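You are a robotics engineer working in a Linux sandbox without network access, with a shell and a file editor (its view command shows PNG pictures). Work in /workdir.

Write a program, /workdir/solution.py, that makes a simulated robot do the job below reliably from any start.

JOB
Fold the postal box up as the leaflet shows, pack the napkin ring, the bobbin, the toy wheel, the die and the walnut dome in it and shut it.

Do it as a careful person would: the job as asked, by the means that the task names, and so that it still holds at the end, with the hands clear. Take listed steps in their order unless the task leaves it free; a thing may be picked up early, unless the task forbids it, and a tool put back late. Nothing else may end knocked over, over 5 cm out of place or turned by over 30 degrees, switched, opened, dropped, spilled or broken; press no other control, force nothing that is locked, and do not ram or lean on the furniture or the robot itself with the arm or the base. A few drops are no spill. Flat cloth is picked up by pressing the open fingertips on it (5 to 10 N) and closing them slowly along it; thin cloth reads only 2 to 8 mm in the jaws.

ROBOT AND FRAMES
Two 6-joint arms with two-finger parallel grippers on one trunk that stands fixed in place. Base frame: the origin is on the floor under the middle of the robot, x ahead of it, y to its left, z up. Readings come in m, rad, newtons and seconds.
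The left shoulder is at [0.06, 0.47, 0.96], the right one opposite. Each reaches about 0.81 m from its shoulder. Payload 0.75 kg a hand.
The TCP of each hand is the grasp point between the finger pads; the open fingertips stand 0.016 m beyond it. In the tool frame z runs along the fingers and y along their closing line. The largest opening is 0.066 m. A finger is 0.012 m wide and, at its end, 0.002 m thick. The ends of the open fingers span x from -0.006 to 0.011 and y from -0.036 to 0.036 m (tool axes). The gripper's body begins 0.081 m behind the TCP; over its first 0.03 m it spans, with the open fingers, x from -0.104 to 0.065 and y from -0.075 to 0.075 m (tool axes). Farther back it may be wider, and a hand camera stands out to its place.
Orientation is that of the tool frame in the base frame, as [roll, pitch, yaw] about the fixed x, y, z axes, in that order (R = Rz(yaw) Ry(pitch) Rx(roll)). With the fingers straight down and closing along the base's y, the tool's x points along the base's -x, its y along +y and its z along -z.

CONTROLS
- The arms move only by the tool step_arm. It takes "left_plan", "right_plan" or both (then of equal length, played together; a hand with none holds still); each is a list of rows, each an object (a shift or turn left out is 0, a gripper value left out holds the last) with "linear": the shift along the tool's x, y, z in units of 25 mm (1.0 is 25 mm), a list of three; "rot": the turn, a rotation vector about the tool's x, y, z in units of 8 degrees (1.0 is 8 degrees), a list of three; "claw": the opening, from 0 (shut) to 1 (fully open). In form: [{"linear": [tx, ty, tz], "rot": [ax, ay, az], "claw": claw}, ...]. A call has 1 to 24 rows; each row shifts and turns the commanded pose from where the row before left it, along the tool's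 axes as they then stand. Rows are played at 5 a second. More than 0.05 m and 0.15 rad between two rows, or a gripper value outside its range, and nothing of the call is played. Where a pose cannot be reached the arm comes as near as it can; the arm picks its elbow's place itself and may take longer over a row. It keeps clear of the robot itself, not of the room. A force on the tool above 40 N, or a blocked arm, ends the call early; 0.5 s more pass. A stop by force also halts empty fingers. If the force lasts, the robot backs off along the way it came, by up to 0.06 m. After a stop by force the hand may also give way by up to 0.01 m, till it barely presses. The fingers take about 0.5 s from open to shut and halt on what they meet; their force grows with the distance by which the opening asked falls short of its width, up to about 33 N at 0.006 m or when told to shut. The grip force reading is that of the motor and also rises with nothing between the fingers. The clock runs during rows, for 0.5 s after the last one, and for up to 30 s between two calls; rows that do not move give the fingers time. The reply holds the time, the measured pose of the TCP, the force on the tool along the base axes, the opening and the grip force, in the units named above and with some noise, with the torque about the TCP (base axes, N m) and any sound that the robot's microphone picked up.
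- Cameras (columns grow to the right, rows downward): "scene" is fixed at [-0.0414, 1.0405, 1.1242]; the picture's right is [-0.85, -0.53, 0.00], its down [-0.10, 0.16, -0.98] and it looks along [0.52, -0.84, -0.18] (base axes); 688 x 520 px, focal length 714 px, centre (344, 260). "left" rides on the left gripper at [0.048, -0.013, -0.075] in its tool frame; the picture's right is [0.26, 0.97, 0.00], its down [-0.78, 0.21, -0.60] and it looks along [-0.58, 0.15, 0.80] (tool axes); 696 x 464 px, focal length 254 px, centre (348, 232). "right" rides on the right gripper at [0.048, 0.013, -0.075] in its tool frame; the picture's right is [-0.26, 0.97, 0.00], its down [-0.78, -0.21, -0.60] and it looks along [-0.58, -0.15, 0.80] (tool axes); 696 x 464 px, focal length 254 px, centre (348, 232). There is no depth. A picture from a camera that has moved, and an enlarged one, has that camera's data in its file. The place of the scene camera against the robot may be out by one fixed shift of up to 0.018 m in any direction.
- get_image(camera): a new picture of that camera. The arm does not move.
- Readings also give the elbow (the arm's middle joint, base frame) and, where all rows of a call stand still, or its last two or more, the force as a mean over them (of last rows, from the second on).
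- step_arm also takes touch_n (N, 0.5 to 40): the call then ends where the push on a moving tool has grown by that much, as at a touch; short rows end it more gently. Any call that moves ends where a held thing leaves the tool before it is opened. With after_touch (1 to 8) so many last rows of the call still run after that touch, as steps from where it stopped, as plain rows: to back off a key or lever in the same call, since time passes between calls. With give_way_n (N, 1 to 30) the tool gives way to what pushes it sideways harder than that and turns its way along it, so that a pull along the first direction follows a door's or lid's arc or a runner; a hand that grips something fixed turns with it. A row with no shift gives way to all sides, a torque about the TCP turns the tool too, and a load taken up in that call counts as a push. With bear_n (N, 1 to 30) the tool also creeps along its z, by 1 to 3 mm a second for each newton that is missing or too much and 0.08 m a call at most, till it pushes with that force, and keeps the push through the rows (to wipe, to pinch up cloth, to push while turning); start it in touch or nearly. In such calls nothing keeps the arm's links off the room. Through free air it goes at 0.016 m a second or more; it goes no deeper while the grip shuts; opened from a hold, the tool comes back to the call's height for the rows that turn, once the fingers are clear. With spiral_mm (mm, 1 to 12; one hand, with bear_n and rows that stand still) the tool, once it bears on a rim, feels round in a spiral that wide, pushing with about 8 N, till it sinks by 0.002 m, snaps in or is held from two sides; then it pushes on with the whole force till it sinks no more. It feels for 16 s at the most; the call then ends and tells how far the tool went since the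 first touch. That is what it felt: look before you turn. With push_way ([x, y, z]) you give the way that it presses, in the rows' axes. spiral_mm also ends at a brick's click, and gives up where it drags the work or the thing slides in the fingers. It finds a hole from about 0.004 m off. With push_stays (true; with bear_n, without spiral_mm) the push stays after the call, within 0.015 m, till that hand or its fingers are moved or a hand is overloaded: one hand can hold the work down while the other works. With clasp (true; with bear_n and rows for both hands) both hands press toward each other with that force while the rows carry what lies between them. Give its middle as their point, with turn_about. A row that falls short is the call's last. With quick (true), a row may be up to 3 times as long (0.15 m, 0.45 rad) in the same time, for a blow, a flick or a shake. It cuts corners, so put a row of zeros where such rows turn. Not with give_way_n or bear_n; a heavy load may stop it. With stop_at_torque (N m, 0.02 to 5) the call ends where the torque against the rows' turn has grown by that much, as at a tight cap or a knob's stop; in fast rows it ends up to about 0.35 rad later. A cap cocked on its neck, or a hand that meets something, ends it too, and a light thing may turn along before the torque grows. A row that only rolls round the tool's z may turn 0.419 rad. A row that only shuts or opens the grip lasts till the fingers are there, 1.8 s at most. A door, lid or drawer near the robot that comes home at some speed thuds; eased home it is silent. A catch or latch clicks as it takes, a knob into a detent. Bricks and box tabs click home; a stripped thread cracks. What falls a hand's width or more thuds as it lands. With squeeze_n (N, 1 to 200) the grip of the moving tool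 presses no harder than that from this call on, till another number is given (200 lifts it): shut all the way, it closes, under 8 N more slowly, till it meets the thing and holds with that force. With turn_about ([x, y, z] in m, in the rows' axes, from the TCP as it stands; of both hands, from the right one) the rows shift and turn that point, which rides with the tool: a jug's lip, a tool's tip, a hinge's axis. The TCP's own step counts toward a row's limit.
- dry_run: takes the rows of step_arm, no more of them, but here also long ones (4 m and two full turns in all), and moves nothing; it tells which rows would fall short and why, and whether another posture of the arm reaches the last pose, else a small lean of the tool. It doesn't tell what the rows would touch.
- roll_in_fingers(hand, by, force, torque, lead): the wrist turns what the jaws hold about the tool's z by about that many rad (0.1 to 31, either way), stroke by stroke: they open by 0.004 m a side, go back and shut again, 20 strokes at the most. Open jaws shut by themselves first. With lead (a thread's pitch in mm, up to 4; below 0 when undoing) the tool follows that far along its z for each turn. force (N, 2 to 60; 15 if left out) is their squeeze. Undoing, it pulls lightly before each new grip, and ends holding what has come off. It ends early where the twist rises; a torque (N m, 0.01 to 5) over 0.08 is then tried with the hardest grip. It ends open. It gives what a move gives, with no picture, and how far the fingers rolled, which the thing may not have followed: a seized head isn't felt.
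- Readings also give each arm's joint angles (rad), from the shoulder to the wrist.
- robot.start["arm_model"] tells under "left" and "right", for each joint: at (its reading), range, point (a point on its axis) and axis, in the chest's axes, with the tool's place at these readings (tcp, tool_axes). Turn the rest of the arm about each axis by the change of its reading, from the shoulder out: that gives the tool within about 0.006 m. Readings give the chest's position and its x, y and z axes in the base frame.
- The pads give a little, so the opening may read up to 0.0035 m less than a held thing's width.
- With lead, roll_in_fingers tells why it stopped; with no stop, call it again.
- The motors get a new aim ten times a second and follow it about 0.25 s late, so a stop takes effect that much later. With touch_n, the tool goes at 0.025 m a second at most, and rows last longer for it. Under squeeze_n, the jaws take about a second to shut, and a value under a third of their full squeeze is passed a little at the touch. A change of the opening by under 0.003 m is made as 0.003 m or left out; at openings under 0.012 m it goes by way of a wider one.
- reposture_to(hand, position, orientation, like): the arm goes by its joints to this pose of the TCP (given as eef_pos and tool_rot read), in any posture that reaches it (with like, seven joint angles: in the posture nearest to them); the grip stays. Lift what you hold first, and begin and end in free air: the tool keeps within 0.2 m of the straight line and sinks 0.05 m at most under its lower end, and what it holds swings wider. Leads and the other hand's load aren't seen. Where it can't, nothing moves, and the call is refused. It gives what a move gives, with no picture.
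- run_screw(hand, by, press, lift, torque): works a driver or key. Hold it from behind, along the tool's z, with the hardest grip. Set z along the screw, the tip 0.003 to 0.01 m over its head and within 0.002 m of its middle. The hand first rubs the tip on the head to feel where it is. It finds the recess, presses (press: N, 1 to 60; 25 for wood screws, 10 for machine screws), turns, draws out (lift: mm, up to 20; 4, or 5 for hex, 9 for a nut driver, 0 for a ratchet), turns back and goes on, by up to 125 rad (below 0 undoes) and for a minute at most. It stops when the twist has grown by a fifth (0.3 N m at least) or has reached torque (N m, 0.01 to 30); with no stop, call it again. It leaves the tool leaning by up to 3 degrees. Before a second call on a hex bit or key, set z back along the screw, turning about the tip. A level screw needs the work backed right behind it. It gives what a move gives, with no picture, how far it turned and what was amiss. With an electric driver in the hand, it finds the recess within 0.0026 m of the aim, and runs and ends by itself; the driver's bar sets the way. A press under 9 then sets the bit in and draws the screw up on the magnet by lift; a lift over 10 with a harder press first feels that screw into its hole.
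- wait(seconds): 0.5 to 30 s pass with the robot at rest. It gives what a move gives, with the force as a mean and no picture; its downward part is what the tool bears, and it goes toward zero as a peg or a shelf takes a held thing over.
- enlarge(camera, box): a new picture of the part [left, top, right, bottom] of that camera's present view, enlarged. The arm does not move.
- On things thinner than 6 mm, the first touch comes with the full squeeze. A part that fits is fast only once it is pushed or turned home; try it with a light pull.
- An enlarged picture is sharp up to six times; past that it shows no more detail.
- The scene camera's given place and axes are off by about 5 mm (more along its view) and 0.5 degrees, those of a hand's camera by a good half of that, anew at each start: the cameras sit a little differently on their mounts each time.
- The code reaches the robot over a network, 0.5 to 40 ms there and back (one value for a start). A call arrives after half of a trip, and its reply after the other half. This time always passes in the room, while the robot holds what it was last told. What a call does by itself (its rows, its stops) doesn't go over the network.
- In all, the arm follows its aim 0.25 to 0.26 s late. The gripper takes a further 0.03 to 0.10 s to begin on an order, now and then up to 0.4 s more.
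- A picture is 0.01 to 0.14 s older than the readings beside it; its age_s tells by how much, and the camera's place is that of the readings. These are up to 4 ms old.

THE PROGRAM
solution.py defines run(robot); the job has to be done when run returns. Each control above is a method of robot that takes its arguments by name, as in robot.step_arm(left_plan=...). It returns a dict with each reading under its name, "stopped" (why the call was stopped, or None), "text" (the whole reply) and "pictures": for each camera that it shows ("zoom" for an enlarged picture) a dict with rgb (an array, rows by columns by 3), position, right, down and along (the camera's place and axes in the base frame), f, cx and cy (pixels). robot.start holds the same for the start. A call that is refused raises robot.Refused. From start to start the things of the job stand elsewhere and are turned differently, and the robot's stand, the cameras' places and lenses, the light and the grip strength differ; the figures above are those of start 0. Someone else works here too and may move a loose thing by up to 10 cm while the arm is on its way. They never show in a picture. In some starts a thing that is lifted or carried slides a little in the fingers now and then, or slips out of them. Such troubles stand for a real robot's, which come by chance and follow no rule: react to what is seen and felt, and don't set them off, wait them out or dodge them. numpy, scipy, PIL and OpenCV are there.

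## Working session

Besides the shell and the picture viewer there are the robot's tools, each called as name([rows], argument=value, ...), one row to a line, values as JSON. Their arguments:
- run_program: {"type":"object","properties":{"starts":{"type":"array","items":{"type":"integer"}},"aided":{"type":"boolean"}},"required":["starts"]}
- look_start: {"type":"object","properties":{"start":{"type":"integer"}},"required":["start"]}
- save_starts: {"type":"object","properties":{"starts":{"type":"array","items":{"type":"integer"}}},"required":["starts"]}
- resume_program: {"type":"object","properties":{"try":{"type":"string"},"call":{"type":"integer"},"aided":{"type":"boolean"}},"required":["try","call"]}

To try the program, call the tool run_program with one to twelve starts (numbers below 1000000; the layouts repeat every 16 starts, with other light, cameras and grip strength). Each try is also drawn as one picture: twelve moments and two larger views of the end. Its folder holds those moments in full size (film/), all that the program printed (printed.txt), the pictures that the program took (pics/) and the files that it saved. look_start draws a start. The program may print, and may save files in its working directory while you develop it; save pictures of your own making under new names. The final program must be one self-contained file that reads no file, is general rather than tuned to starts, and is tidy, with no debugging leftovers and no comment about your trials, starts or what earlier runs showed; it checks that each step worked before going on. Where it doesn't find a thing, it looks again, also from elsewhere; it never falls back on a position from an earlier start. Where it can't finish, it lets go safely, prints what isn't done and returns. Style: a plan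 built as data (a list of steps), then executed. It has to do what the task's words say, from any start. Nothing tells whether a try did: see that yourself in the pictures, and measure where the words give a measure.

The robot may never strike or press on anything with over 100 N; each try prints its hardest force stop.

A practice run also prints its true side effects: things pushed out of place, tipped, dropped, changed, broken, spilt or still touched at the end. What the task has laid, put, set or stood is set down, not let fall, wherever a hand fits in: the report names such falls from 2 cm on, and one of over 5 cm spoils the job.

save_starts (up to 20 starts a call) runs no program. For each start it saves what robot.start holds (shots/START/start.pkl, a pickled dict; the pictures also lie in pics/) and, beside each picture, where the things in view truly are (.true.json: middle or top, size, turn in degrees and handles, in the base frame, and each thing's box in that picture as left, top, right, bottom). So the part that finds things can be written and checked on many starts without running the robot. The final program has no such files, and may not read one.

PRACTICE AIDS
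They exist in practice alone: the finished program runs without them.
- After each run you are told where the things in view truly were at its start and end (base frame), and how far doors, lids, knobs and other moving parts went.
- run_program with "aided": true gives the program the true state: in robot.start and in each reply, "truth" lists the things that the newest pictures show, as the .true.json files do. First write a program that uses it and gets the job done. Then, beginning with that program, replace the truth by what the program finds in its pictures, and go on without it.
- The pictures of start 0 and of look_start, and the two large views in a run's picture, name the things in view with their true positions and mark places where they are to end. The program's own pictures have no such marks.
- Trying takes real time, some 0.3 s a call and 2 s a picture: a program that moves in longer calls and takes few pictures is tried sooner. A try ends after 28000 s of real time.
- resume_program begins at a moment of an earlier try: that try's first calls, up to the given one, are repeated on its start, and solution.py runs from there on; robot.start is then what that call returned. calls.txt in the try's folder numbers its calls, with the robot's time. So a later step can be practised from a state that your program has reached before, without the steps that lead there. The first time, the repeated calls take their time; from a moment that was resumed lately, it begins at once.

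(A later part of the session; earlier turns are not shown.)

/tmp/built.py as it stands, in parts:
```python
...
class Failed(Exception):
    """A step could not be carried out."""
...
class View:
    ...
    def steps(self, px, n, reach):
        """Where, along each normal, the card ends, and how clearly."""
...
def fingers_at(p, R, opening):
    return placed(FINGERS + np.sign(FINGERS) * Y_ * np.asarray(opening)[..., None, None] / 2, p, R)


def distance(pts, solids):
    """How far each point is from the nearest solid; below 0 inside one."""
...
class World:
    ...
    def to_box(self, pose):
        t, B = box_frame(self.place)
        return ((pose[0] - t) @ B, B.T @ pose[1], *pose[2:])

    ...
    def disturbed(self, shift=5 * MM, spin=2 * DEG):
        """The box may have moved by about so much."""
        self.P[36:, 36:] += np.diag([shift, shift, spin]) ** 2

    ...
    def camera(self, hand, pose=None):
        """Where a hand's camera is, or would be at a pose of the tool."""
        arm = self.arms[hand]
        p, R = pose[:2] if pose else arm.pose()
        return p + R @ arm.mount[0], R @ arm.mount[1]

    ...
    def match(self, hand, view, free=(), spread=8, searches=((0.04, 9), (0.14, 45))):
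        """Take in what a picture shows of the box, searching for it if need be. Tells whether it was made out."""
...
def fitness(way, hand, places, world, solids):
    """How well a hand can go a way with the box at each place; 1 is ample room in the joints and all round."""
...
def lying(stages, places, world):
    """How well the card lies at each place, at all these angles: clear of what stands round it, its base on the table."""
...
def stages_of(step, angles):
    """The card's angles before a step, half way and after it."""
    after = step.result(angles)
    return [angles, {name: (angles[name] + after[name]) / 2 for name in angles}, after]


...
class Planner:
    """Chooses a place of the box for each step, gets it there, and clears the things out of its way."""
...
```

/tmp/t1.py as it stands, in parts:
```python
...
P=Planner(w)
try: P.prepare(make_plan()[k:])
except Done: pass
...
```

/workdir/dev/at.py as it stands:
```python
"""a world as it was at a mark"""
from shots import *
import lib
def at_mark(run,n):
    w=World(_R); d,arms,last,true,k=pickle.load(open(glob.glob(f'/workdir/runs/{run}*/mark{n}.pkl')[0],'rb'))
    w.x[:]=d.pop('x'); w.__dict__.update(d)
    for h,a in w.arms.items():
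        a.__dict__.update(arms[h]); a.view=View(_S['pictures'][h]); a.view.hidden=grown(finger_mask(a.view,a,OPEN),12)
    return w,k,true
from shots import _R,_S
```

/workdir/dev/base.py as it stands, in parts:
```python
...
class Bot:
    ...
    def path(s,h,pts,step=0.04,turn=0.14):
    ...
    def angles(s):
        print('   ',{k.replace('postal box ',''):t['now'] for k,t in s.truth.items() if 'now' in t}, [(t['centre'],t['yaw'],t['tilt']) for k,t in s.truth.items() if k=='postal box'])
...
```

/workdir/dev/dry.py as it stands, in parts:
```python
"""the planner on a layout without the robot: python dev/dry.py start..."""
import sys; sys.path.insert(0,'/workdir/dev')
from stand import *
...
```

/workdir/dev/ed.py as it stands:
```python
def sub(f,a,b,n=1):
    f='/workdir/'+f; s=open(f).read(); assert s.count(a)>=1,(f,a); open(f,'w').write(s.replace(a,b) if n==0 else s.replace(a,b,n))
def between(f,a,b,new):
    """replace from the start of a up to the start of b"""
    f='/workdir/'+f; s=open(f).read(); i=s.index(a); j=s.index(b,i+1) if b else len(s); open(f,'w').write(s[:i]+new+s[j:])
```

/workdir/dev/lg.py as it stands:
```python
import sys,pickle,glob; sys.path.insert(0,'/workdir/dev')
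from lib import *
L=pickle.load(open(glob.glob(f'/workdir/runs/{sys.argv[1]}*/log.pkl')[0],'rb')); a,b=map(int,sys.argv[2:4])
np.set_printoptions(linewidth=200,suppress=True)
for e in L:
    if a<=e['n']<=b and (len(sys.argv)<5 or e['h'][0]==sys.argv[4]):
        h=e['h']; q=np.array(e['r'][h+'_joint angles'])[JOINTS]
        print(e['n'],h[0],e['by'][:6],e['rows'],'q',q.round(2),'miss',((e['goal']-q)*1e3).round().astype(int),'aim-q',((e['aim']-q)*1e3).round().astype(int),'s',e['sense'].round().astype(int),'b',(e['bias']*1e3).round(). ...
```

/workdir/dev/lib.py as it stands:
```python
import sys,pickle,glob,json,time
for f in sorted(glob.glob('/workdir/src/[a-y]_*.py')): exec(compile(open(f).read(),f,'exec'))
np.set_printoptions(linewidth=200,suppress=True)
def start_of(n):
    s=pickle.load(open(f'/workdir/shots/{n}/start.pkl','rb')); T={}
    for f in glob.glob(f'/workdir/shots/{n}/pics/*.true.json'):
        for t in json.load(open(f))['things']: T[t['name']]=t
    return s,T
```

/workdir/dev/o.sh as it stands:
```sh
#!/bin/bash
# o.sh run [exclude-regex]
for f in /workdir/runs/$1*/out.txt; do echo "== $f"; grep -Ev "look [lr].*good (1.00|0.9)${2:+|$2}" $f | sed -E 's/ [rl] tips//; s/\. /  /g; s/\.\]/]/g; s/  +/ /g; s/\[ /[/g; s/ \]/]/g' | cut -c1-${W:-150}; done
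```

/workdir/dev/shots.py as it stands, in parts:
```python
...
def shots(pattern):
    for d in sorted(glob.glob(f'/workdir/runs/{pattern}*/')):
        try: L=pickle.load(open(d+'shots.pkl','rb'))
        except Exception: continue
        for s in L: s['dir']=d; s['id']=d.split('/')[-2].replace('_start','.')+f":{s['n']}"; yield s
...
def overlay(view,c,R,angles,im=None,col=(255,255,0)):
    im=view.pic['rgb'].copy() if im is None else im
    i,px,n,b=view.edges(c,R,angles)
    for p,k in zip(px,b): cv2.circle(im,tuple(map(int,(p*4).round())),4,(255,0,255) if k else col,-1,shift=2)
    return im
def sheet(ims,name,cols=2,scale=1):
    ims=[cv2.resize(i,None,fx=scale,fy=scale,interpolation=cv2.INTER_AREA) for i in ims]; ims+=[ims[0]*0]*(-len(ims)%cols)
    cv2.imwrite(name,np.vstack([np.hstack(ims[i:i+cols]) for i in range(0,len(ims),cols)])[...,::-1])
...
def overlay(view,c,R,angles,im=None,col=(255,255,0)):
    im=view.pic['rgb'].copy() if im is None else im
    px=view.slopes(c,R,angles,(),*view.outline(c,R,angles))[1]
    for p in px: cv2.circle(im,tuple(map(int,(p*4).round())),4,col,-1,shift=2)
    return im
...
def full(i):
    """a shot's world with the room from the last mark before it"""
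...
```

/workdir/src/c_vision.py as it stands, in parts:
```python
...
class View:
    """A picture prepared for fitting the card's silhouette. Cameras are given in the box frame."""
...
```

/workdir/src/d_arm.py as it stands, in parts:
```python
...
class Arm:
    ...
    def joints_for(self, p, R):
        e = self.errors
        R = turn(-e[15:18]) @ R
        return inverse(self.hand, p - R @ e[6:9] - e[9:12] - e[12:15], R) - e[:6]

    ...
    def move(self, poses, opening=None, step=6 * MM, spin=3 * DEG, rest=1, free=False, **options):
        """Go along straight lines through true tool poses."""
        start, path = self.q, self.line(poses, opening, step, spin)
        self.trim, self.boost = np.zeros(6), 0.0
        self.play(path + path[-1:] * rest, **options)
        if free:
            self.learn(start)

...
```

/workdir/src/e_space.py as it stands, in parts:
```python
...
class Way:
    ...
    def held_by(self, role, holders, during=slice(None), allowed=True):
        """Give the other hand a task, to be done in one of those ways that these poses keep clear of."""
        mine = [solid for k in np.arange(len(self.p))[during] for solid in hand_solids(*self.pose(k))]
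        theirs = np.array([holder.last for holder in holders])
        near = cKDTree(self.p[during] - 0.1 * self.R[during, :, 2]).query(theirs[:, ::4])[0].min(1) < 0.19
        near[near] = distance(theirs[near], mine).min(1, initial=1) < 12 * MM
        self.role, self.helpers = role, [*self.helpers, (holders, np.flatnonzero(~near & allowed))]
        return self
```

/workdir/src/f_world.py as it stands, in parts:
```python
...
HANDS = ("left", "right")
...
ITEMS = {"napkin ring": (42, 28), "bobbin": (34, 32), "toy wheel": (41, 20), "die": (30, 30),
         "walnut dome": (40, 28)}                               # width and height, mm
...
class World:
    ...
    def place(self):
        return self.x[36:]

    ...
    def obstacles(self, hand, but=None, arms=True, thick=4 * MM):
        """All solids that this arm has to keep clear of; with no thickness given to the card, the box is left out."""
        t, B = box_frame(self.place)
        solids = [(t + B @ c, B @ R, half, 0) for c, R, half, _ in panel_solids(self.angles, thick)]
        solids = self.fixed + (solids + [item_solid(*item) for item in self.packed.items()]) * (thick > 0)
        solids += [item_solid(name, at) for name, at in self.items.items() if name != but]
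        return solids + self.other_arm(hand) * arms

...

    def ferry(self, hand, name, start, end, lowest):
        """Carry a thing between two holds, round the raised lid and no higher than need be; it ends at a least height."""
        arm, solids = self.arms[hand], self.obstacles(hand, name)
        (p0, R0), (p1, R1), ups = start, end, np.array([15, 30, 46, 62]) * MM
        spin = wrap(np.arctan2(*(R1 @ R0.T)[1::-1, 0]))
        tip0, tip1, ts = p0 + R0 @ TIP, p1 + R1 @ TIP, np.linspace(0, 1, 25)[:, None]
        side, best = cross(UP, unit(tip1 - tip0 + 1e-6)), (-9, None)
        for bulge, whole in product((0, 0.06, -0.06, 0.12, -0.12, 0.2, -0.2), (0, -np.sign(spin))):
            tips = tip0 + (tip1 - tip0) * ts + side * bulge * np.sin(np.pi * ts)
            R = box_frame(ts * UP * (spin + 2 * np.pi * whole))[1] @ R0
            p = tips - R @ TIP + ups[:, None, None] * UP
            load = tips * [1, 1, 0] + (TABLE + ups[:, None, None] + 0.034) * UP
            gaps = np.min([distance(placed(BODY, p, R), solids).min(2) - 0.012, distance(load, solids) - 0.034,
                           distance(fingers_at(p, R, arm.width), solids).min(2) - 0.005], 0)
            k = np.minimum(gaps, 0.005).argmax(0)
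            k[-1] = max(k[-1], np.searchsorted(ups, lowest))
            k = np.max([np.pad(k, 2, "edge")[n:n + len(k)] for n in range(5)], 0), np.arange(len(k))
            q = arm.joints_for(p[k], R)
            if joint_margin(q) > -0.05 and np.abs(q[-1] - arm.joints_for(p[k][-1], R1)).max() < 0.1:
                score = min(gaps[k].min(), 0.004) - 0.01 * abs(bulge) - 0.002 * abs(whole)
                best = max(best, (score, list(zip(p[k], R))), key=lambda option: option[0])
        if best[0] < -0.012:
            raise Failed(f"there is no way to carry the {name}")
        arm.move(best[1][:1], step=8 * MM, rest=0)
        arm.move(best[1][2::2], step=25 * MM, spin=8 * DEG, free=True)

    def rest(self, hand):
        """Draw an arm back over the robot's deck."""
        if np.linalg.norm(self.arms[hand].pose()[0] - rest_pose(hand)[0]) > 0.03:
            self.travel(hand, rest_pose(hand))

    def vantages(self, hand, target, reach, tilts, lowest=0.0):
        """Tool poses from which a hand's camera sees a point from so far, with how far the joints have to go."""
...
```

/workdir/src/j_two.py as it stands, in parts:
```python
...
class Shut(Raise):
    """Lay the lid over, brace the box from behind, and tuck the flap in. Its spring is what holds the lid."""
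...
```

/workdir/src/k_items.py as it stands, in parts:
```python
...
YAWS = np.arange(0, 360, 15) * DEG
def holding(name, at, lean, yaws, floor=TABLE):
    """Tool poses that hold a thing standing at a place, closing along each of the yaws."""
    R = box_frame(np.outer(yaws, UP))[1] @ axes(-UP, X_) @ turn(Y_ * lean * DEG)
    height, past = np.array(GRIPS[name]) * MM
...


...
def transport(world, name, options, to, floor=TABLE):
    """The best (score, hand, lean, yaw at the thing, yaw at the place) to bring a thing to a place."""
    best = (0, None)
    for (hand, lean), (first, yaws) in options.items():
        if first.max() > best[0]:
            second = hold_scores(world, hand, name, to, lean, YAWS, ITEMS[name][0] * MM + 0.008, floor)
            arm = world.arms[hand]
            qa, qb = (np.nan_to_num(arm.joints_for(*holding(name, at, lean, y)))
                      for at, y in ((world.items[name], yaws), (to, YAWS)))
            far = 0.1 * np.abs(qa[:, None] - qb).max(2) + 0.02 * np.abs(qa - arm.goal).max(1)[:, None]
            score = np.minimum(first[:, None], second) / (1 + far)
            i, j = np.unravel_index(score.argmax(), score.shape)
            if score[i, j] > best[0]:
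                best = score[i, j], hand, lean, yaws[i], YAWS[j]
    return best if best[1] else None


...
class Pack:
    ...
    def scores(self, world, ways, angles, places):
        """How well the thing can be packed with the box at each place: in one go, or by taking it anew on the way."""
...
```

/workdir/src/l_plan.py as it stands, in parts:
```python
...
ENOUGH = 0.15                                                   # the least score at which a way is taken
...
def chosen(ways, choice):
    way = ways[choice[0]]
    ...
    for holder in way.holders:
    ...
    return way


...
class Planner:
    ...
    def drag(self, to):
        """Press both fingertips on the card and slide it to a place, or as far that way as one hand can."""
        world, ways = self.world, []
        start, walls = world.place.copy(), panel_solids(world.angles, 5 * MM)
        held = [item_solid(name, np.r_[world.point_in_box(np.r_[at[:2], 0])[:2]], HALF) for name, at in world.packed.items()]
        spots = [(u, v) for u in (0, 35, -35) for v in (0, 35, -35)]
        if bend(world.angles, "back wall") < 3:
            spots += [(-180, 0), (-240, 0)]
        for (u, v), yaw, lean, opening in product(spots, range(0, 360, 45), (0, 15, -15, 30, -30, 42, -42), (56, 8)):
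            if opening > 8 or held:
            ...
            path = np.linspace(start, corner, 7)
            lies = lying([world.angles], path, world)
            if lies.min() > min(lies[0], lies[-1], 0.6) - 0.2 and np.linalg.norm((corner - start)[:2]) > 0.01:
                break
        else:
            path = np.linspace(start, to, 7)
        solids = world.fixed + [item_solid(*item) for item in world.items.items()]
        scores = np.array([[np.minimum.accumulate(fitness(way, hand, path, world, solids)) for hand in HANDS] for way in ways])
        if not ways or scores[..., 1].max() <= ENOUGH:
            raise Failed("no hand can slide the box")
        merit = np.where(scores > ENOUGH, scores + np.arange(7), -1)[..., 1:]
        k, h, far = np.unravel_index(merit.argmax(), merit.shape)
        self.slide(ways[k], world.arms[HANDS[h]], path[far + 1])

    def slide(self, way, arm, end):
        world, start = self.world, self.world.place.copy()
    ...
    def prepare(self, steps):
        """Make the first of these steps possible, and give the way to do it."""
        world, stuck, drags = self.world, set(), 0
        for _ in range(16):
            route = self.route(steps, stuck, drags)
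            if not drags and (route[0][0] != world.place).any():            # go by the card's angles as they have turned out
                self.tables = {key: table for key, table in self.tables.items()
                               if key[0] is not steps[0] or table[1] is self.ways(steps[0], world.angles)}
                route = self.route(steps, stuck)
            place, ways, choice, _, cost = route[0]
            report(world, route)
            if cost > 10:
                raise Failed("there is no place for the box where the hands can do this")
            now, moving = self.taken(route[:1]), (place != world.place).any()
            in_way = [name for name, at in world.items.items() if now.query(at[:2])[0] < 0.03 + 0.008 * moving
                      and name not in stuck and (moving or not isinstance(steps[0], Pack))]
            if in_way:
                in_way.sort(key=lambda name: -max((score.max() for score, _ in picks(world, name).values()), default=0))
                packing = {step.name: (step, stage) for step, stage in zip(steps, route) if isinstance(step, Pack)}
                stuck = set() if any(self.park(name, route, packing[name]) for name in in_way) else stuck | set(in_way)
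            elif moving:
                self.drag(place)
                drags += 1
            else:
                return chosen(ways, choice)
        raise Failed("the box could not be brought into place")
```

```bash
cd /workdir && sed -i 's/^try: P.prepare(make_plan()\[k:\])/w.items["napkin ring"][:2]=(.462,.0796)\nplan=make_plan()[k:]; route=P.route(plan); packing = {step.name: (step, stage) for step, stage in zip(plan, route) if isinstance(step, Pack)}\ntry: P.park("die",route,packing["die"])/' /tmp/t1.py && python /tmp/t1.py | head -20
```

```text
die [0.5785     0.0265     0.06544985] [0.63179016 0.07754237] (np.float64(0.2483717342455625), 'left', -49, np.float64(0.34470252726888007), np.float64(1.3089969389957472))
[ 0.58  1.08  1.01  1.    0.55 -1.41] [ 0.71  1.07  1.04 -1.01  0.38  1.25]
0 0 -0.1 False 0.0 [0.013 0.017 0.034] 0
0 -1.0 -1.0 True 0.0 [-0.014  0.029  0.023] 3
0.06 0 -1.0 False 0.0 [0.01  0.017 0.018] 0
0.06 -1.0 -1.0 True 0.0 [-0.014  0.029  0.025] 3
-0.06 0 -0.2 False 0.0 [0.013 0.009 0.021] 0
-0.06 -1.0 -1.0 True 0.0 [-0.014  0.029  0.026] 3
0.12 0 -1.0 False 0.0 [0.01  0.017 0.011] 0
0.12 -1.0 -1.0 True 0.0 [-0.015  0.029  0.018] 3
-0.12 0 -1.0 True 0.0 [0.013 0.01  0.015] 1
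-0.12 -1.0 -1.0 True 0.0 [-0.023  0.029  0.026] 3
0.2 0 -1.0 False 0.0 [0.01  0.006 0.009] 0
0.2 -1.0 -1.0 True 0.0 [-0.015  0.029  0.024] 3
-0.2 0 -1.0 True 0.0 [0.013 0.01  0.014] 1
-0.2 -1.0 -1.0 True 0.0 [-0.102  0.029  0.008] 3
{'bobbin': array([ 0.629 , -0.1215,  0.    ]), 'walnut dome': array([ 0.568 , -0.1735,  0.    ]), 'toy wheel': array([ 0.587 , -0.0495,  0.    ]), 'napkin ring': array([0.462 , 0.0796, 0.    ]), 'die': array([0.5785    , 0.0265    , 0.06544985])} [ 0.32584926 -0.10003498  0.90379945]
```

```bash
cd /workdir && cat > /tmp/e1.py <<'E'
import sys; sys.path.insert(0,'/workdir/dev')
from ed import *
sub('src/f_world.py','''    def ferry(self, hand, name, start, end, lowest):
        """Carry a thing between two holds, round the raised lid and no higher than need be; it ends at a least height."""
        arm, solids = self.arms[hand], self.obstacles(hand, name)
''','''    def passage(self, hand, name, start, end, lowest=0.0):
        """Poses that carry a thing between two holds, round the raised lid and no higher than need be, to a least height."""
        arm, solids = self.arms[hand], self.obstacles(hand, name, arms=False)
''')
sub('src/f_world.py','''distance(fingers_at(p, R, arm.width), solids).min(2) - 0.005], 0)''','''distance(fingers_at(p, R, ITEMS[name][0] * MM), solids).min(2) - 0.005], 0)''')
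sub('src/f_world.py','''                best = max(best, (score, list(zip(p[k], R))), key=lambda option: option[0])
        if best[0] < -0.012:
            raise Failed(f"there is no way to carry the {name}")
        arm.move(best[1][:1], step=8 * MM, rest=0)
        arm.move(best[1][2::2], step=25 * MM, spin=8 * DEG, free=True)
''','''                best = max(best, (score, list(zip(p[k], R))), key=lambda option: option[0])
            if best[0] > 0.003:
                break
        return best[1] if best[0] > -0.012 else None

    def ferry(self, hand, name, start, end, lowest):
        poses = self.passage(hand, name, start, end, lowest)
        if not poses:
            raise Failed(f"there is no way to carry the {name}")
        self.arms[hand].move(poses[:1], step=8 * MM, rest=0)
        self.arms[hand].move(poses[2::2], step=25 * MM, spin=8 * DEG, free=True)
''')
sub('src/k_items.py','''            qa, qb = (np.nan_to_num(arm.joints_for(*holding(name, at, lean, y)))
                      for at, y in ((world.items[name], yaws), (to, YAWS)))
''','''            (pa, Ra), (pb, Rb) = holding(name, world.items[name], lean, yaws), holding(name, to, lean, YAWS)
            qa, qb = np.nan_to_num(arm.joints_for(pa, Ra)), np.nan_to_num(arm.joints_for(pb, Rb))
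''')
sub('src/k_items.py','''            i, j = np.unravel_index(score.argmax(), score.shape)
            if score[i, j] > best[0]:
                best = score[i, j], hand, lean, yaws[i], YAWS[j]
''','''            for i, j in zip(*np.unravel_index(np.argsort(-score, None)[:4], score.shape)):
                if score[i, j] > best[0] and world.passage(hand, name, (pa[i], Ra[i]), (pb[j], Rb[j]), 0.05 * (floor > TABLE)):
                    best = score[i, j], hand, lean, yaws[i], YAWS[j]
''')
# stay where the box is if it can't be slid
sub('src/l_plan.py','''        if not ways or scores[..., 1].max() <= ENOUGH:
            raise Failed("no hand can slide the box")
''','''        if not ways or scores[..., 1].max() <= ENOUGH:
            return False
''')
sub('src/l_plan.py','''        self.slide(ways[k], world.arms[HANDS[h]], path[far + 1])
''','''        self.slide(ways[k], world.arms[HANDS[h]], path[far + 1])
        return True
''')
sub('src/l_plan.py','''        """Press both fingertips on the card and slide it to a place, or as far that way as one hand can."""''','''        """Press both fingertips on the card and slide it to a place, or as far that way as a hand can, if any can."""''')
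sub('src/l_plan.py','''            elif moving:
                self.drag(place)
                drags += 1
            else:
                return chosen(ways, choice)
''','''            elif not moving:
                return chosen(ways, choice)
            elif self.drag(place):
                drags += 1
            else:
                ways, score, choice = self.scores(steps[0], world.angles, world.place[None], 0.5)
                if score[0] <= 0:
                    raise Failed("no hand can slide the box")
                return chosen(ways, choice[0])
''')
E
python /tmp/e1.py && OMP_NUM_THREADS=1 timeout 550 bash -c 'for n in 7 14 0 3; do python dev/dry.py $n & done; wait'; nproc
```

```text
0 140s D11 0 D14 6 FAILED turn the left front ear in: there is no place for the box where the hands can do this low [(0.53, 6), (0.85, 3), (1.12, 4)]
3 153s pnR24:0.9 ptR34:0.7 pbR34:0.5 D15 0 D2 3 D10 8 D18 10 D27 15 D11 23 PnR24:0.7 24 PbR34:0.5 25 PtR24:0.6 26 PdR42:0.2 27 PwR12:1.2 28 low [(0.24, 26), (0.57, 24), (0.65, 12)]
14 181s D11 0 pnL12:1.1 D16 6 FAILED turn the left front ear in: there is no place for the box where the hands can do this low [(0.85, 6), (0.95, 3), (0.95, 4)]
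7 186s pbR34:1.0 pnR24:0.6 D11 0 pdL49:0.4 D11 8 D18 9 D16 15 ptR12:0.6 16 pdL34:0.6 D8 19 pdL0:0.4 D6 23 PnR24:0.5 24 PbR34:0.6 25 PtR0:0.7 26 PdL24:0.5 27 PwR12:0.9 28 low [(0.62, 23), (0.64, 21), (0.81, 25)]
2
```

resume_program(try="099_start5", call=959, aided=true)

```text
start 5: the program ran to its end; ended at 2035 s after 79 calls; force stops 0; side effects: none; picture: runs/102_start5/film.png
truly, at the start (base frame, m): postal box middle [0.314, -0.273, 0.741], turned 130.0 degrees; napkin ring middle [0.455, 0.01, 0.754], turned -165.0 degrees; postal box inside top [0.312, -0.274, 0.743], turned 130.0 degrees; bobbin middle [0.572, -0.046, 0.756], turned -160.0 degrees; toy wheel middle [0.501, -0.078, 0.75], turned -154.0 degrees; die middle [0.609, -0.084, 0.755], turned -137.0 degrees; walnut dome middle [0.552, -0.155, 0.754], turned -124.0 degrees; leaflet middle [0.445, -0.469, 0.873], turned -135.0 degrees; postal box left front ear middle [0.464, -0.281, 0.741], turned to -0.0 degrees (shut 90.0, open 0.0); postal box left side middle [0.38, -0.352, 0.741], turned to 0.0 degrees (shut 90.0, open 0.0); postal box front wall middle [0.397, -0.203, 0.741], turned to -0.0 degrees (shut 90.0, open 0.0); postal box wall top middle [0.416, -0.187, 0.741], turned to 0.0 degrees (shut 90.0, open 0.0); postal box inner wall middle [0.435, -0.172, 0.741], turned to 0.0 degrees (shut 90.0, open 0.0); postal box left back ear middle [0.297, -0.421, 0.741], turned to 0.0 degrees (shut 90.0, open 0.0); postal box right front ear middle [0.332, -0.123, 0.741], turned to -0.0 degrees (shut 90.0, open 0.0); postal box back wall middle [0.23, -0.342, 0.741], turned to -0.0 degrees (shut 90.0, open 0.0)
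truly, at the end (base frame, m): postal box middle [0.457, -0.081, 0.741], turned 143.0 degrees; napkin ring middle [0.46, -0.133, 0.757], turned 122.0 degrees; postal box inside top [0.456, -0.082, 0.743], turned 143.0 degrees; bobbin middle [0.453, -0.093, 0.759], turned 142.0 degrees; toy wheel middle [0.402, -0.093, 0.753], turned 42.0 degrees; die middle [0.512, -0.066, 0.758], turned -162.0 degrees; walnut dome middle [0.451, -0.033, 0.757], turned -33.0 degrees; postal box wall top middle [0.507, -0.013, 0.785], turned to 82.5 degrees (shut 90.0, open 0.0); postal box inner wall middle [0.505, -0.016, 0.764], turned to 96.5 degrees (shut 90.0, open 0.0); postal box front wall middle [0.509, -0.011, 0.763], turned to 89.4 degrees (shut 90.0, open 0.0); postal box right side middle [0.392, -0.032, 0.763], turned to 88.7 degrees (shut 90.0, open 0.0); postal box right lid wing middle [0.336, -0.113, 0.859], turned to 86.6 degrees (shut 90.0, open 0.0); postal box lid flap middle [0.398, -0.161, 0.946], turned to 58.9 degrees (shut 90.0, open 0.0); postal box right back ear middle [0.361, -0.114, 0.763], turned to 87.5 degrees (shut 90.0, open 0.0); postal box lid middle [0.389, -0.173, 0.856], turned to 39.5 degrees (shut 90.0, open 0.0); postal box left side middle [0.523, -0.129, 0.763], turned to 88.7 degrees (shut 90.0, open 0.0)
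truly, parts that move: postal box left front ear turns from 90 (shut) to 0 (open) degrees: -0 at the start, -0 to 89.5 on the way, 89.5 at the end; postal box left side turns from 90 (shut) to 0 (open) degrees: 0 at the start, 0 to 88.7 on the way, 88.7 at the end; postal box front wall turns from 90 (shut) to 0 (open) degrees: -0 at the start, -0 to 90 on the way, 89.4 at the end; postal box wall top turns from 90 (shut) to 0 (open) degrees: 0 at the start, 0 to 82.6 on the way, 82.5 at the end; postal box inner wall turns from 90 (shut) to 0 (open) degrees: 0 at the start, 0 to 96.5 on the way, 96.5 at the end; postal box left back ear turns from 90 (shut) to 0 (open) degrees: 0 at the start, 0 to 90.1 on the way, 89.2 at the end; postal box right front ear turns from 90 (shut) to 0 (open) degrees: -0 at the start, -0 to 90.4 on the way, 89.5 at the end; postal box back wall turns from 90 (shut) to 0 (open) degrees: -0 at the start, -0 to 90.6 on the way, 50.1 at the end
```

```bash
cd /workdir && W=200 dev/o.sh 102 'zzzz' | tail -60
```

```text
== /workdir/runs/102_start5/out.txt
MARK 959 0s 0s [28] shut the lid
 route from [0.215 0.365] 54 -> here right cost 0.36 score 0.63 {'figures': (1, 28, 32)} 
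 T 964 {walnut dome: (0.399, -0.066, 0.757, 0)}
Trying to shut the lid: the left arm fell short.
 doubt 3.9 972 look l n 234 good 0.86 dx [2.1 2.5 -0] err [4.7 -1.1] 0.0 {'back wall': (25, 26), 'lid': (-1, -2)}
 route from [0.214 0.367] 54 -> [0.249 0.393] 54 right cost 0.17 score 1.01 {'figures': (1, 15, 32)} 
 980 drag: [28.2 -5.4 0.8] [28.4 -61.4 0.9] lag [2.6 2.9 0.7] F [-8 2 3] w 56.0/56.0 sq 0
 T 983 {wall top: 82, box: (0.416, -0.102, 53.0, 0), napkin ring: (0.421, -0.153, 0.757, 0), bobbin: (0.415, -0.115, 0.759, 0), toy wheel: (0.364, -0.114, 0.753, 0), die: (0.474, -0.089, 0.758, 0), wa
 route from [0.225 0.371] 54 -> [0.249 0.393] 54 right cost 0.17 score 1.01 {'figures': (1, 15, 32)} 
 991 drag: [2.9 36 1.9] [-36 -4.3 1.9] lag [1.9 -6.9 0.9] F [-10 6 19] w 56.0/56.0 sq 0
 T 994 {back wall: 25, box: (0.444, -0.099, 53.0, 0), napkin ring: (0.446, -0.15, 0.757, 0), bobbin: (0.44, -0.11, 0.759, 0), toy wheel: (0.389, -0.11, 0.753, 0), die: (0.499, -0.084, 0.758, 0), walnu
 route from [0.246 0.386] 53 -> here right cost 0.51 score 0.81 {'figures': (1, 28, 32)} 
 1005 pin: [82.5 35.6 44.7] [81.4 35 45.5] lag [1.3 -0.3 1.9] F [-1 -7 22] w 1.5/4.0 sq 0
 1008 swing [73 8]: [-127 6.4 169.5] [-127 0.7 166.4] lag [2.7 -2.3 4.1] F [-4 2 0] w 6.5/6.0 sq 0
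 T 1009 {wall top: 83, lid: 6}
 1010 swing [88 48]: [-38.5 5.7 98.3] [-38.4 -0 95.2] lag [-1.2 -1.7 -3.1] F [-0 -0 4] w 6.5/6.0 sq 0
 T 1011 {lid: 45, back wall: 91}
 1013 level: [-29.2 4.4 71.1] [-29.2 -1.1 68.1] lag [-0.7 -0.4 -2] F [-5 3 4] w 6.3/6.0 sq 0
 T 1014 {lid: 68, left back ear: 90, right lid wing: 86, right back ear: 90}
 T 1016 {box: (0.445, -0.096, 54.0, 0), die: (0.5, -0.081, 0.758, 0)}
 1018 on lid: [99.8 -0.7 86.2] [48.3 -0.9 91.5] lag [-0 0.7 -2.5] F [-3 -7 -1] w 51.7/52.0 sq 0
 T 1019 {lid: 71, wall top: 82}
 1027 braced: [-92.1 0.3 29] [-139.5 9.7 1] lag [1 -0 -0.9] F [-9 2 24] w 55.8/56.0 sq 0
 T 1028 {lid: 70}
Trying to shut the lid: test.
 T 1038 {right lid wing: 87, right back ear: 88, lid: 40, box: (0.457, -0.081, 53.0, 0), napkin ring: (0.46, -0.133, 0.757, 0), bobbin: (0.453, -0.093, 0.759, 0), toy wheel: (0.402, -0.093, 0.753, 0),
 route from [0.268 0.384] 54 -> [0.269 0.369] 54 right cost 0.26 score 1.01 {'figures': (-1, 28, 32)} 
Trying to shut the lid: no hand can slide the box.
Traceback (most recent call last):
 File "/workdir/dev/rig.py", line 106, in go
 OPT['step']=k; OPT['level']=levels.get(k,1); mark(w,k,plan[k].what); carry_out(w,P,plan[k:])
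 ~~~~~~~~~^^^^^^^^^^^^^^
 File "/workdir/src/m_run.py", line 53, in carry_out
 take_stock(world, step)
 ~~~~~~~~~~^^^^^^^^^^^^^
 File "/workdir/dev/rig.py", line 75, in counted_stock
 if OPT['fails']>OPT.get('maxfails',2): raise SystemExit
 ^^^^^^^^^^^^^^^^
SystemExit
```

```bash
cd /workdir && python dev/lg.py 102 959 966 | cut -c1-220; cat > /tmp/t2.py <<'E'
import sys; sys.path.insert(0,'/workdir/dev')
from at import *
s=list(shots('102_start5'))[-1]; print(s['id'])
s,w,pic=full(s['id'])
print({k:round(v/DEG) for k,v in w.angles.items()}, w.place, w.table)
for f in w.fixed: print(np.round(f[0],3),np.round(f[2],3))
P=Planner(w); st=Shut()
ways=P.ways(st,w.angles); print(len(ways))
pl=w.place[None]
print('lying',lying(stages_of(st,w.angles),pl,w))
for way in ways:
    print(way.figures,way.brace,[fitness(way,h,pl,w,w.fixed).round(2) for h in HANDS],[ (len(s), max([fitness(hs[k],'left',pl,w,w.fixed)[0] for k in s],default=0).__round__(2)) for hs,s in way.helpers])
E
python /tmp/t2.py
```

```text
960 r swing 19 q [-0.08 -0.42  2.67  0.94  1.01 -1.56] miss [ -1  -5  23  -9 -10   8] aim-q [ -3 -28  24  -6  -7  10] s [-1 -1  1  1  1  1] b [0 0 0] F [ 4  0 -2]
961 r swing 7 q [-0.08 -0.2   2.68  0.93  1.02 -1.54] miss [ -1   0  21   1 -21 -11] aim-q [ -3  12  22   4 -18  -9] s [-1  1  1  1  1  1] b [0 0 0] F [0 0 2]
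962 l swing 19 q [0.77 0.95 0.73 0.44 1.15 0.48] miss [ -4 -43 127   5 -58 -28] aim-q [ -2 -51 116   8 -61 -26] s [ 1  1 -1  1 -1  1] b [0 0 0] F [-7  6  0]
963 l swing 3 q [0.79 0.98 0.7  0.45 1.13 0.49] miss [ -4 -46 130   7 -52 -28] aim-q [ -2 -54 119   9 -55 -25] s [ 1  1 -1  1 -1  1] b [0 0 0] F [-5  5  1]
965 l move 6 q [0.79 1.02 0.77 0.48 1.01 0.41] miss [ -4 -14 104   4 -29  -7] aim-q [ -2 -24 101   6 -35 -12] s [ 1  1  1  1 -1 -1] b [ 0 -1 -4] F [ 0 -1  2]
966 l move 2 q [0.78 1.02 0.77 0.48 1.02 0.41] miss [ 1 -8 -4 -2  0  5] aim-q [  3 -58 -18  -3   2   5] s [ 1 -1 -1  0  1  1] b [ 0 -1 -4] F [-1  1 -2]
102.5:1038
{'right side': 90, 'right front ear': 90, 'right back ear': 89, 'left side': 90, 'left front ear': 90, 'left back ear': 90, 'front wall': 90, 'wall top': 90, 'inner wall': 90, 'back wall': 88, 'lid': 75, 'right lid wing': 89, 'left lid wing': 103, 'lid flap': 54} [ 0.44648774 -0.09630362  0.93927689] (array([ 0.35288792, -0.35547307,  0.7915    ]), array([[ 0.70278523, -0.71140208,  0.        ],
       [ 0.71140208,  0.70278523,  0.        ],
       [ 0.        ,  0.        ,  1.        ]]), array([0.566, 0.248, 0.25 ]), 0.0)
[-0.058  0.     0.813] [0.242 0.61  0.033]
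[0.06  0.47  0.885] [0.09  0.09  0.045]
[ 0.06  -0.47   0.885] [0.09  0.09  0.045]
[ 0.909 -0.857  1.592] [2.   0.5  1.15]
[-0.4   -1.117  0.296] [0.495 0.248 0.555]
[1.106 0.406 0.296] [0.495 0.248 0.555]
[ 0.5   -0.49   0.832] [0.21  0.075 0.155]Traceback (most recent call last):
  File "/tmp/t2.py", line 8, in <module>
    ways=P.ways(st,w.angles); print(len(ways))
  File "/workdir/src/l_plan.py", line 109, in ways
    self.known[key] = step.ways(angles)
                      ~~~~~~~~~^^^^^^^^
  File "/workdir/src/j_two.py", line 552, in ways
    ways.append(way.held_by("back", holders, slice(n)).held_by("back", tuckers, slice(min(n, len(poses) - 1), None)))
                ~~~~~~~~~~~^^^^^^^^^^^^^^^^^^^^^^^^^^^
  File "/workdir/src/e_space.py", line 151, in held_by
    near = cKDTree(self.p[during] - 0.1 * self.R[during, :, 2]).query(theirs[:, ::4])[0].min(1) < 0.19
                                                                      ~~~~~~^^^^^^^^
IndexError: too many indices for array: array is 1-dimensional, but 2 were indexed
```

```bash
cd /workdir && python - <<'E'
import sys; sys.path.insert(0,'/workdir/dev')
from ed import *
sub('src/e_space.py','''        theirs = np.array([holder.last for holder in holders])
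''','''        theirs = np.reshape([holder.last for holder in holders], (-1, *self.last.shape))
''')
E
sed -i 's/^P=Planner(w); st=Shut()/w.angles["back wall"]=50*DEG; w.angles["lid"]=40*DEG; w.place[:2]=(.4605,-.0823)\nP=Planner(w); st=Shut()/' /tmp/t2.py; python /tmp/t2.py | tail -22; grep -n "1038" runs/102_start5/out.txt | cut -c1-400
```

```text
20
lying [3.919539]
(1, 0, 32) (1, 0.0) [array([-1.1]), array([-0.62])] [(139, np.float64(1.17)), (14, np.float64(0.59))]
(1, 0, 32) (-1, 0.0) [array([-1.1]), array([-8.43])] [(139, np.float64(1.17)), (14, np.float64(0.59))]
(1, 15, 32) (1, 10.5) [array([-1.17]), array([0.9])] [(139, np.float64(1.17)), (14, np.float64(0.59))]
(1, 15, 32) (-1, 10.5) [array([-1.17]), array([-8.51])] [(139, np.float64(1.17)), (14, np.float64(0.59))]
(1, -15, 32) (1, -10.5) [array([-1.17]), array([-8.51])] [(139, np.float64(1.17)), (14, np.float64(0.59))]
(1, -15, 32) (-1, -10.5) [array([-1.17]), array([-1.66])] [(139, np.float64(1.17)), (14, np.float64(0.59))]
(1, 28, 32) (1, 19.599999999999998) [array([-1.36]), array([0.94])] [(139, np.float64(1.17)), (14, np.float64(0.59))]
(1, 28, 32) (-1, 19.599999999999998) [array([-1.36]), array([-8.69])] [(139, np.float64(1.17)), (14, np.float64(0.59))]
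(1, -28, 32) (1, -19.599999999999998) [array([-1.36]), array([-1.76])] [(139, np.float64(1.17)), (14, np.float64(0.59))]
(1, -28, 32) (-1, -19.599999999999998) [array([-1.36]), array([-0.26])] [(139, np.float64(1.17)), (14, np.float64(0.59))]
(-1, 0, 32) (1, 0.0) [array([-1.]), array([-0.52])] [(139, np.float64(1.17)), (14, np.float64(0.59))]
(-1, 0, 32) (-1, 0.0) [array([-1.]), array([-8.33])] [(139, np.float64(1.17)), (14, np.float64(0.59))]
(-1, 15, 32) (1, 10.5) [array([-1.07]), array([1.])] [(139, np.float64(1.17)), (14, np.float64(0.59))]
(-1, 15, 32) (-1, 10.5) [array([-1.07]), array([-8.41])] [(139, np.float64(1.17)), (14, np.float64(0.59))]
(-1, -15, 32) (1, -10.5) [array([-1.07]), array([-8.41])] [(139, np.float64(1.17)), (14, np.float64(0.59))]
(-1, -15, 32) (-1, -10.5) [array([-1.07]), array([-1.56])] [(139, np.float64(1.17)), (14, np.float64(0.59))]
(-1, 28, 32) (1, 19.599999999999998) [array([-1.26]), array([1.04])] [(139, np.float64(1.17)), (14, np.float64(0.59))]
(-1, 28, 32) (-1, 19.599999999999998) [array([-1.26]), array([-8.59])] [(139, np.float64(1.17)), (14, np.float64(0.59))]
(-1, -28, 32) (1, -19.599999999999998) [array([-1.26]), array([-1.66])] [(139, np.float64(1.17)), (14, np.float64(0.59))]
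(-1, -28, 32) (-1, -19.599999999999998) [array([-1.26]), array([-0.16])] [(139, np.float64(1.17)), (14, np.float64(0.59))]
33:   T 1038 {right lid wing: 87, right back ear: 88, lid: 40, box: (0.457, -0.081, 53.0, 0), napkin ring: (0.46, -0.133, 0.757, 0), bobbin: (0.453, -0.093, 0.759, 0), toy wheel: (0.402, -0.093, 0.753, 0), die: (0.512, -0.066, 0.758, 0), walnut dome: (0.451, -0.033, 0.757, 0)}
34:  doubt 3.1  1038 look l n 180 good 0.98 dx [-23.1   2.3   0.1] err [4.5 1.9] 0.6 {'back wall': (77, None), 'lid': (29, 40)}
```

```bash
cd /workdir && cat > /tmp/t3.py <<'E'
import sys; sys.path.insert(0,'/workdir/dev')
from at import *
lib.seen=lambda *a:None
s,w,pic=full('102.5:1038')
w.disturbed(0,0)
v=View(pic); h=s['hand']
print(w.match(h,v,Shut.panels),{k:round(x/DEG) for k,x in w.angles.items()},w.place)
a=overlay(v,*w.to_box(w.camera(h)),w.angles)
b=overlay(v,*w.to_box(w.camera(h)),{**w.angles,'back wall':50*DEG,'lid':40*DEG})
sheet([a,b],'/tmp/a.png')
E
python /tmp/t3.py; sed -n 95,238p src/c_vision.py
```

```text
True {'right side': 90, 'right front ear': 90, 'right back ear': 89, 'left side': 90, 'left front ear': 90, 'left back ear': 90, 'front wall': 90, 'wall top': 90, 'inner wall': 90, 'back wall': 77, 'lid': 29, 'right lid wing': 89, 'left lid wing': 103, 'lid flap': 54} [ 0.4615255  -0.07913395  0.93589886]
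    return cv2.dilate(mask.astype("u1"), cv2.getStructuringElement(cv2.MORPH_ELLIPSE, (2 * by + 1,) * 2))


class View:
    """A picture prepared for fitting the card's silhouette. Cameras are given in the box frame."""

    def __init__(self, pic):
        self.pic, self.size = pic, np.array(pic["rgb"].shape[1::-1])
        rgb = cv2.GaussianBlur(pic["rgb"].astype("f4"), (0, 0), 1)
        self.warmth, self.light = warmth_of(rgb), rgb.mean(2)
        noise = 6 / np.maximum(self.light, 6)
        warm = ramp(self.warmth - noise, 0.1, 0.22)
        cold = np.maximum(ramp(-self.warmth - noise, 0.04, 0.16), ramp(self.light, 110, 135) * (1 - warm))
        self.hidden, self.evidence = 0, warm - cold             # 1 for card and wood, -1 for ground, 0 for the robot
        self.hide(grown(opened(warm + cold < 0.4, 5), 3))

    def hide(self, mask):
        self.hidden = np.maximum(self.hidden, mask).astype("f4")
        self.evidence = self.evidence * (1 - self.hidden)
        self.small = cv2.resize(self.evidence, self.size // 2, interpolation=cv2.INTER_AREA)

    def drawn(self, c, R, bodies, scale=1):
        """The silhouette of convex bodies, each given by points, in a picture of so many times the size."""
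        mask = np.zeros((self.size[::-1] * scale).astype(int), "u1")
        for pts in bodies:
            depth = (pts - c) @ R[:, 2] - 0.015
            if depth.min() < 0:
                i, j = np.nonzero((depth > 0)[:, None] & (depth < 0))
                pts = np.vstack([pts[depth > 0], pts[i] + (pts[j] - pts[i]) * (depth[i] / (depth[i] - depth[j]))[:, None]])
            if len(pts):
                px = np.clip((project(self.pic, c, R, pts)[0] + 0.5) * scale - 0.5, -2e5, 2e5)
                cv2.fillConvexPoly(mask, cv2.convexHull(np.round(px * 16).astype("i4")), 1, shift=4)
        return mask

    def mask(self, c, R, angles, scale, panels=range(len(NAMES))):
        """The card's silhouette."""
        frames = list(panel_frames(angles).values())
        return self.drawn(c, R, [PANELS[NAMES[k]]["slab"] @ frames[k][0].T + frames[k][1] for k in panels], scale)

    def rim(self, c, R, angles, i):
        """Edge points on the face that lies outermost in the picture, with their outward normals there."""
        pts, out, face = edge_points(angles, i)
        across = np.cross(np.cross(face, out), pts - c)
        across *= np.sign((across * out).sum(1) + 1e-12)[:, None]
        return pts, face * np.sign((across * face).sum(1))[:, None] * HALF, across

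    def outline(self, c, R, angles, clear=1.0, every=1, scale=2):
        """The silhouette's points in sight, free of card for so many pixels: indices, offsets and normals."""
        pts, side, across = self.rim(c, R, angles, slice(None, None, every))
        i = np.tile(np.arange(len(EDGE_AT))[::every], 2)
        pts, side, across = np.r_[pts, pts], np.r_[side, -side], np.r_[across, -across]
        px, depth = project(self.pic, c, R, pts + side)
        n = (across @ R)[:, :2]
        n /= np.linalg.norm(n, axis=1)[:, None] + 1e-12
        k = np.flatnonzero((depth > 0.02) & (px > 4).all(1) & (px < self.size - 5).all(1))
        k, mask = k[self.hidden[px[k, 1].astype(int), px[k, 0].astype(int)] == 0], self.mask(c, R, angles, scale)
        clear = np.maximum(clear, 5.5 * MM * self.pic["f"] / np.maximum(depth, 0.02))
        for share in (0, 0.35, 0.7, 1):
            at = px[k] + n[k] * np.maximum(clear[k] * share, 1.6 / scale)[:, None]
            x, y = np.clip((at + 0.5) * scale, 0, self.size * scale - 1).astype(int).T
            k = k[mask[y, x] == 0]
        return i[k], side[k], n[k]

    def slopes(self, c, R, angles, free, i, side, n):
        """Silhouette points, their pixels, and how these move outwards with the camera's pose and the free angles."""
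        pts, frames = edge_points(angles, i)[0] + side, panel_frames(angles)
        px, depth = project(self.pic, c, R, pts)
        slope = np.c_[n, -(n * ((pts - c) @ R)[:, :2]).sum(1) / depth] * (self.pic["f"] / depth)[:, None] @ R.T
        twist = np.cross(pts, slope)
        columns = [-slope, -np.cross(pts - c, slope)]
        for name in free:
            (E, t), panel = frames[name], PANELS[name]
            at, axis = E @ panel["at"] + t, E @ panel["axis"]
            columns.append(((twist @ axis - slope @ cross(axis, at)) * np.isin(EDGE_PANEL[i], CARRIED[name]))[:, None])
        return pts, px, np.hstack(columns)

    def doubt(self, c, R, angles, free, screens):
        """How uncertain a picture from there would leave the free angles and the box's place, in degrees and mm."""
        pts, _, J = self.slopes(c, R, angles, free, *self.outline(c, R, angles, 5, 3, 0.5))
        sights = c + (pts - c)[:, None] * np.linspace(0.3, 0.95, 8)[:, None]
        J = J[distance(sights, screens).min(1) > 0.004] * 0.3 * np.r_[[MM] * 3, [DEG] * (3 + len(free))]
        cov = np.linalg.inv(J.T @ J + np.diag(np.r_[8, 8, 2, 0.4, 0.4, 3, [10] * len(free)] ** -2.0))
        lever = np.c_[np.eye(3), skew(c) * DEG / MM]
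        return np.sqrt(np.trace(cov[6:, 6:])) + 0.5 * np.sqrt(np.trace(lever @ cov[:6, :6] @ lever.T))

    def cover(self, c, R, angles):
        """How many pixels of the silhouette look like card, and how many like ground."""
        under = self.small[self.mask(c, R, angles, 0.5) > 0]
        return 4 * under[under > 0].sum(), -4 * under[under < 0].sum()

    def scan(self, c, R, angles, names):
        """The angles of these panels at which the card covers most of what looks like card."""
        moving = sorted({k for name in names for k in CARRIED[name]})
        still = self.mask(c, R, angles, 0.5, [k for k in range(len(NAMES)) if k not in moving])
        gain, believed = self.small * (1 - still), np.array([angles[name] for name in names])

        def score(values):
            mask = self.mask(c, R, {**angles, **dict(zip(names, values))}, 0.5, moving)
            return cv2.mean(gain, mask)[0] * cv2.countNonZero(mask) - 0.8 * np.abs(values - believed).sum() / DEG

        def span(name, step):
            return np.arange(-28 if "ear" in name else 0, 99 if name.endswith(("t wall", "k wall", "lid")) else 127, step) * DEG

        best = max([believed, *np.array(list(product(*(span(name, 5 * len(names) - 1) for name in names))))], key=score)
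        for k, name in enumerate(names * (len(names) > 1)):
            best = max([best, *(np.r_[best[:k], a, best[k + 1:]] for a in span(name, 4))], key=score)
        return {**angles, **dict(zip(names, best))}

    def steps(self, px, n, reach):
        """Where, along each normal, the card ends, and how clearly."""
        offsets = np.arange(-reach - 2, reach + 2.1, 0.5)
        values = profiles(self.warmth, px, n, offsets)
        offsets, row = offsets[3:-3], np.arange(len(px))
        drop = (values[:, :-6] - values[:, 6:]) * (values[:, :-6] > 0.1) * (profiles(self.hidden, px, n, offsets) < 0.5)
        j = (np.minimum(drop, 0.3) * np.exp(-0.5 * (offsets / reach) ** 2)).argmax(1)
        for _ in range(8):
            on, back = (drop[row, np.clip(j + d, 0, len(offsets) - 1)] > drop[row, j] for d in (1, -1))
            j = j + on - (back & ~on)
        near = np.clip(j[:, None] + np.arange(-3, 4), 0, len(offsets) - 1)
        weight = np.maximum(drop[row[:, None], near] - 0.6 * drop[row, j][:, None], 1e-9)
        return (offsets[near] * weight).sum(1) / weight.sum(1), ramp(drop[row, j], 0.1, 0.25)

    def fit(self, c, R, angles, prior):
        """Refine the camera's pose and all angles; prior is their covariance."""
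        angles, x, info = dict(angles), np.zeros(len(prior)), np.linalg.inv(prior)
        for reach in (40, 24, 14, 8, 5, 3, 3):
            i, side, n = self.outline(c, R, angles, reach / 3)
            if len(i) < 8:
                return None
            px = self.slopes(c, R, angles, (), i, side, n)[1]
            offsets, trust = self.steps(px, n, reach)
            edge = px + n * offsets[:, None]
            for k in range(4):
                pts, px, J = self.slopes(c, R, angles, NAMES[1:], i, side, n)
                miss, blur = ((edge - px) * n).sum(1), 0.7 + 0.6 * MM * self.pic["f"] / ((pts - c) @ R[:, 2])
                weight = trust / (1 + (miss / np.maximum(reach / (1 + k), blur)) ** 2) ** 2 / (blur + reach / 4) ** 2
                normal = J.T @ (J * weight[:, None]) + info
                d = np.linalg.solve(normal, J.T @ (weight * miss) - info @ x)
                x, c, R = x + d, c + d[:3], turn(d[3:6]) @ R
                angles = {name: angles[name] + change for name, change in zip(NAMES[1:], d[6:])}
        good = (np.abs(miss) < 1.3 * blur) & (trust > 0.3)
        card, ground = self.cover(c, R, angles)
        return dict(c=c, R=R, angles=angles, x=x, cov=np.linalg.inv(normal), good=good.mean(), count=len(good),
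                    cover=card - ground, sound=good.mean() > 0.8 and ground < 0.06 * card + 200)
```

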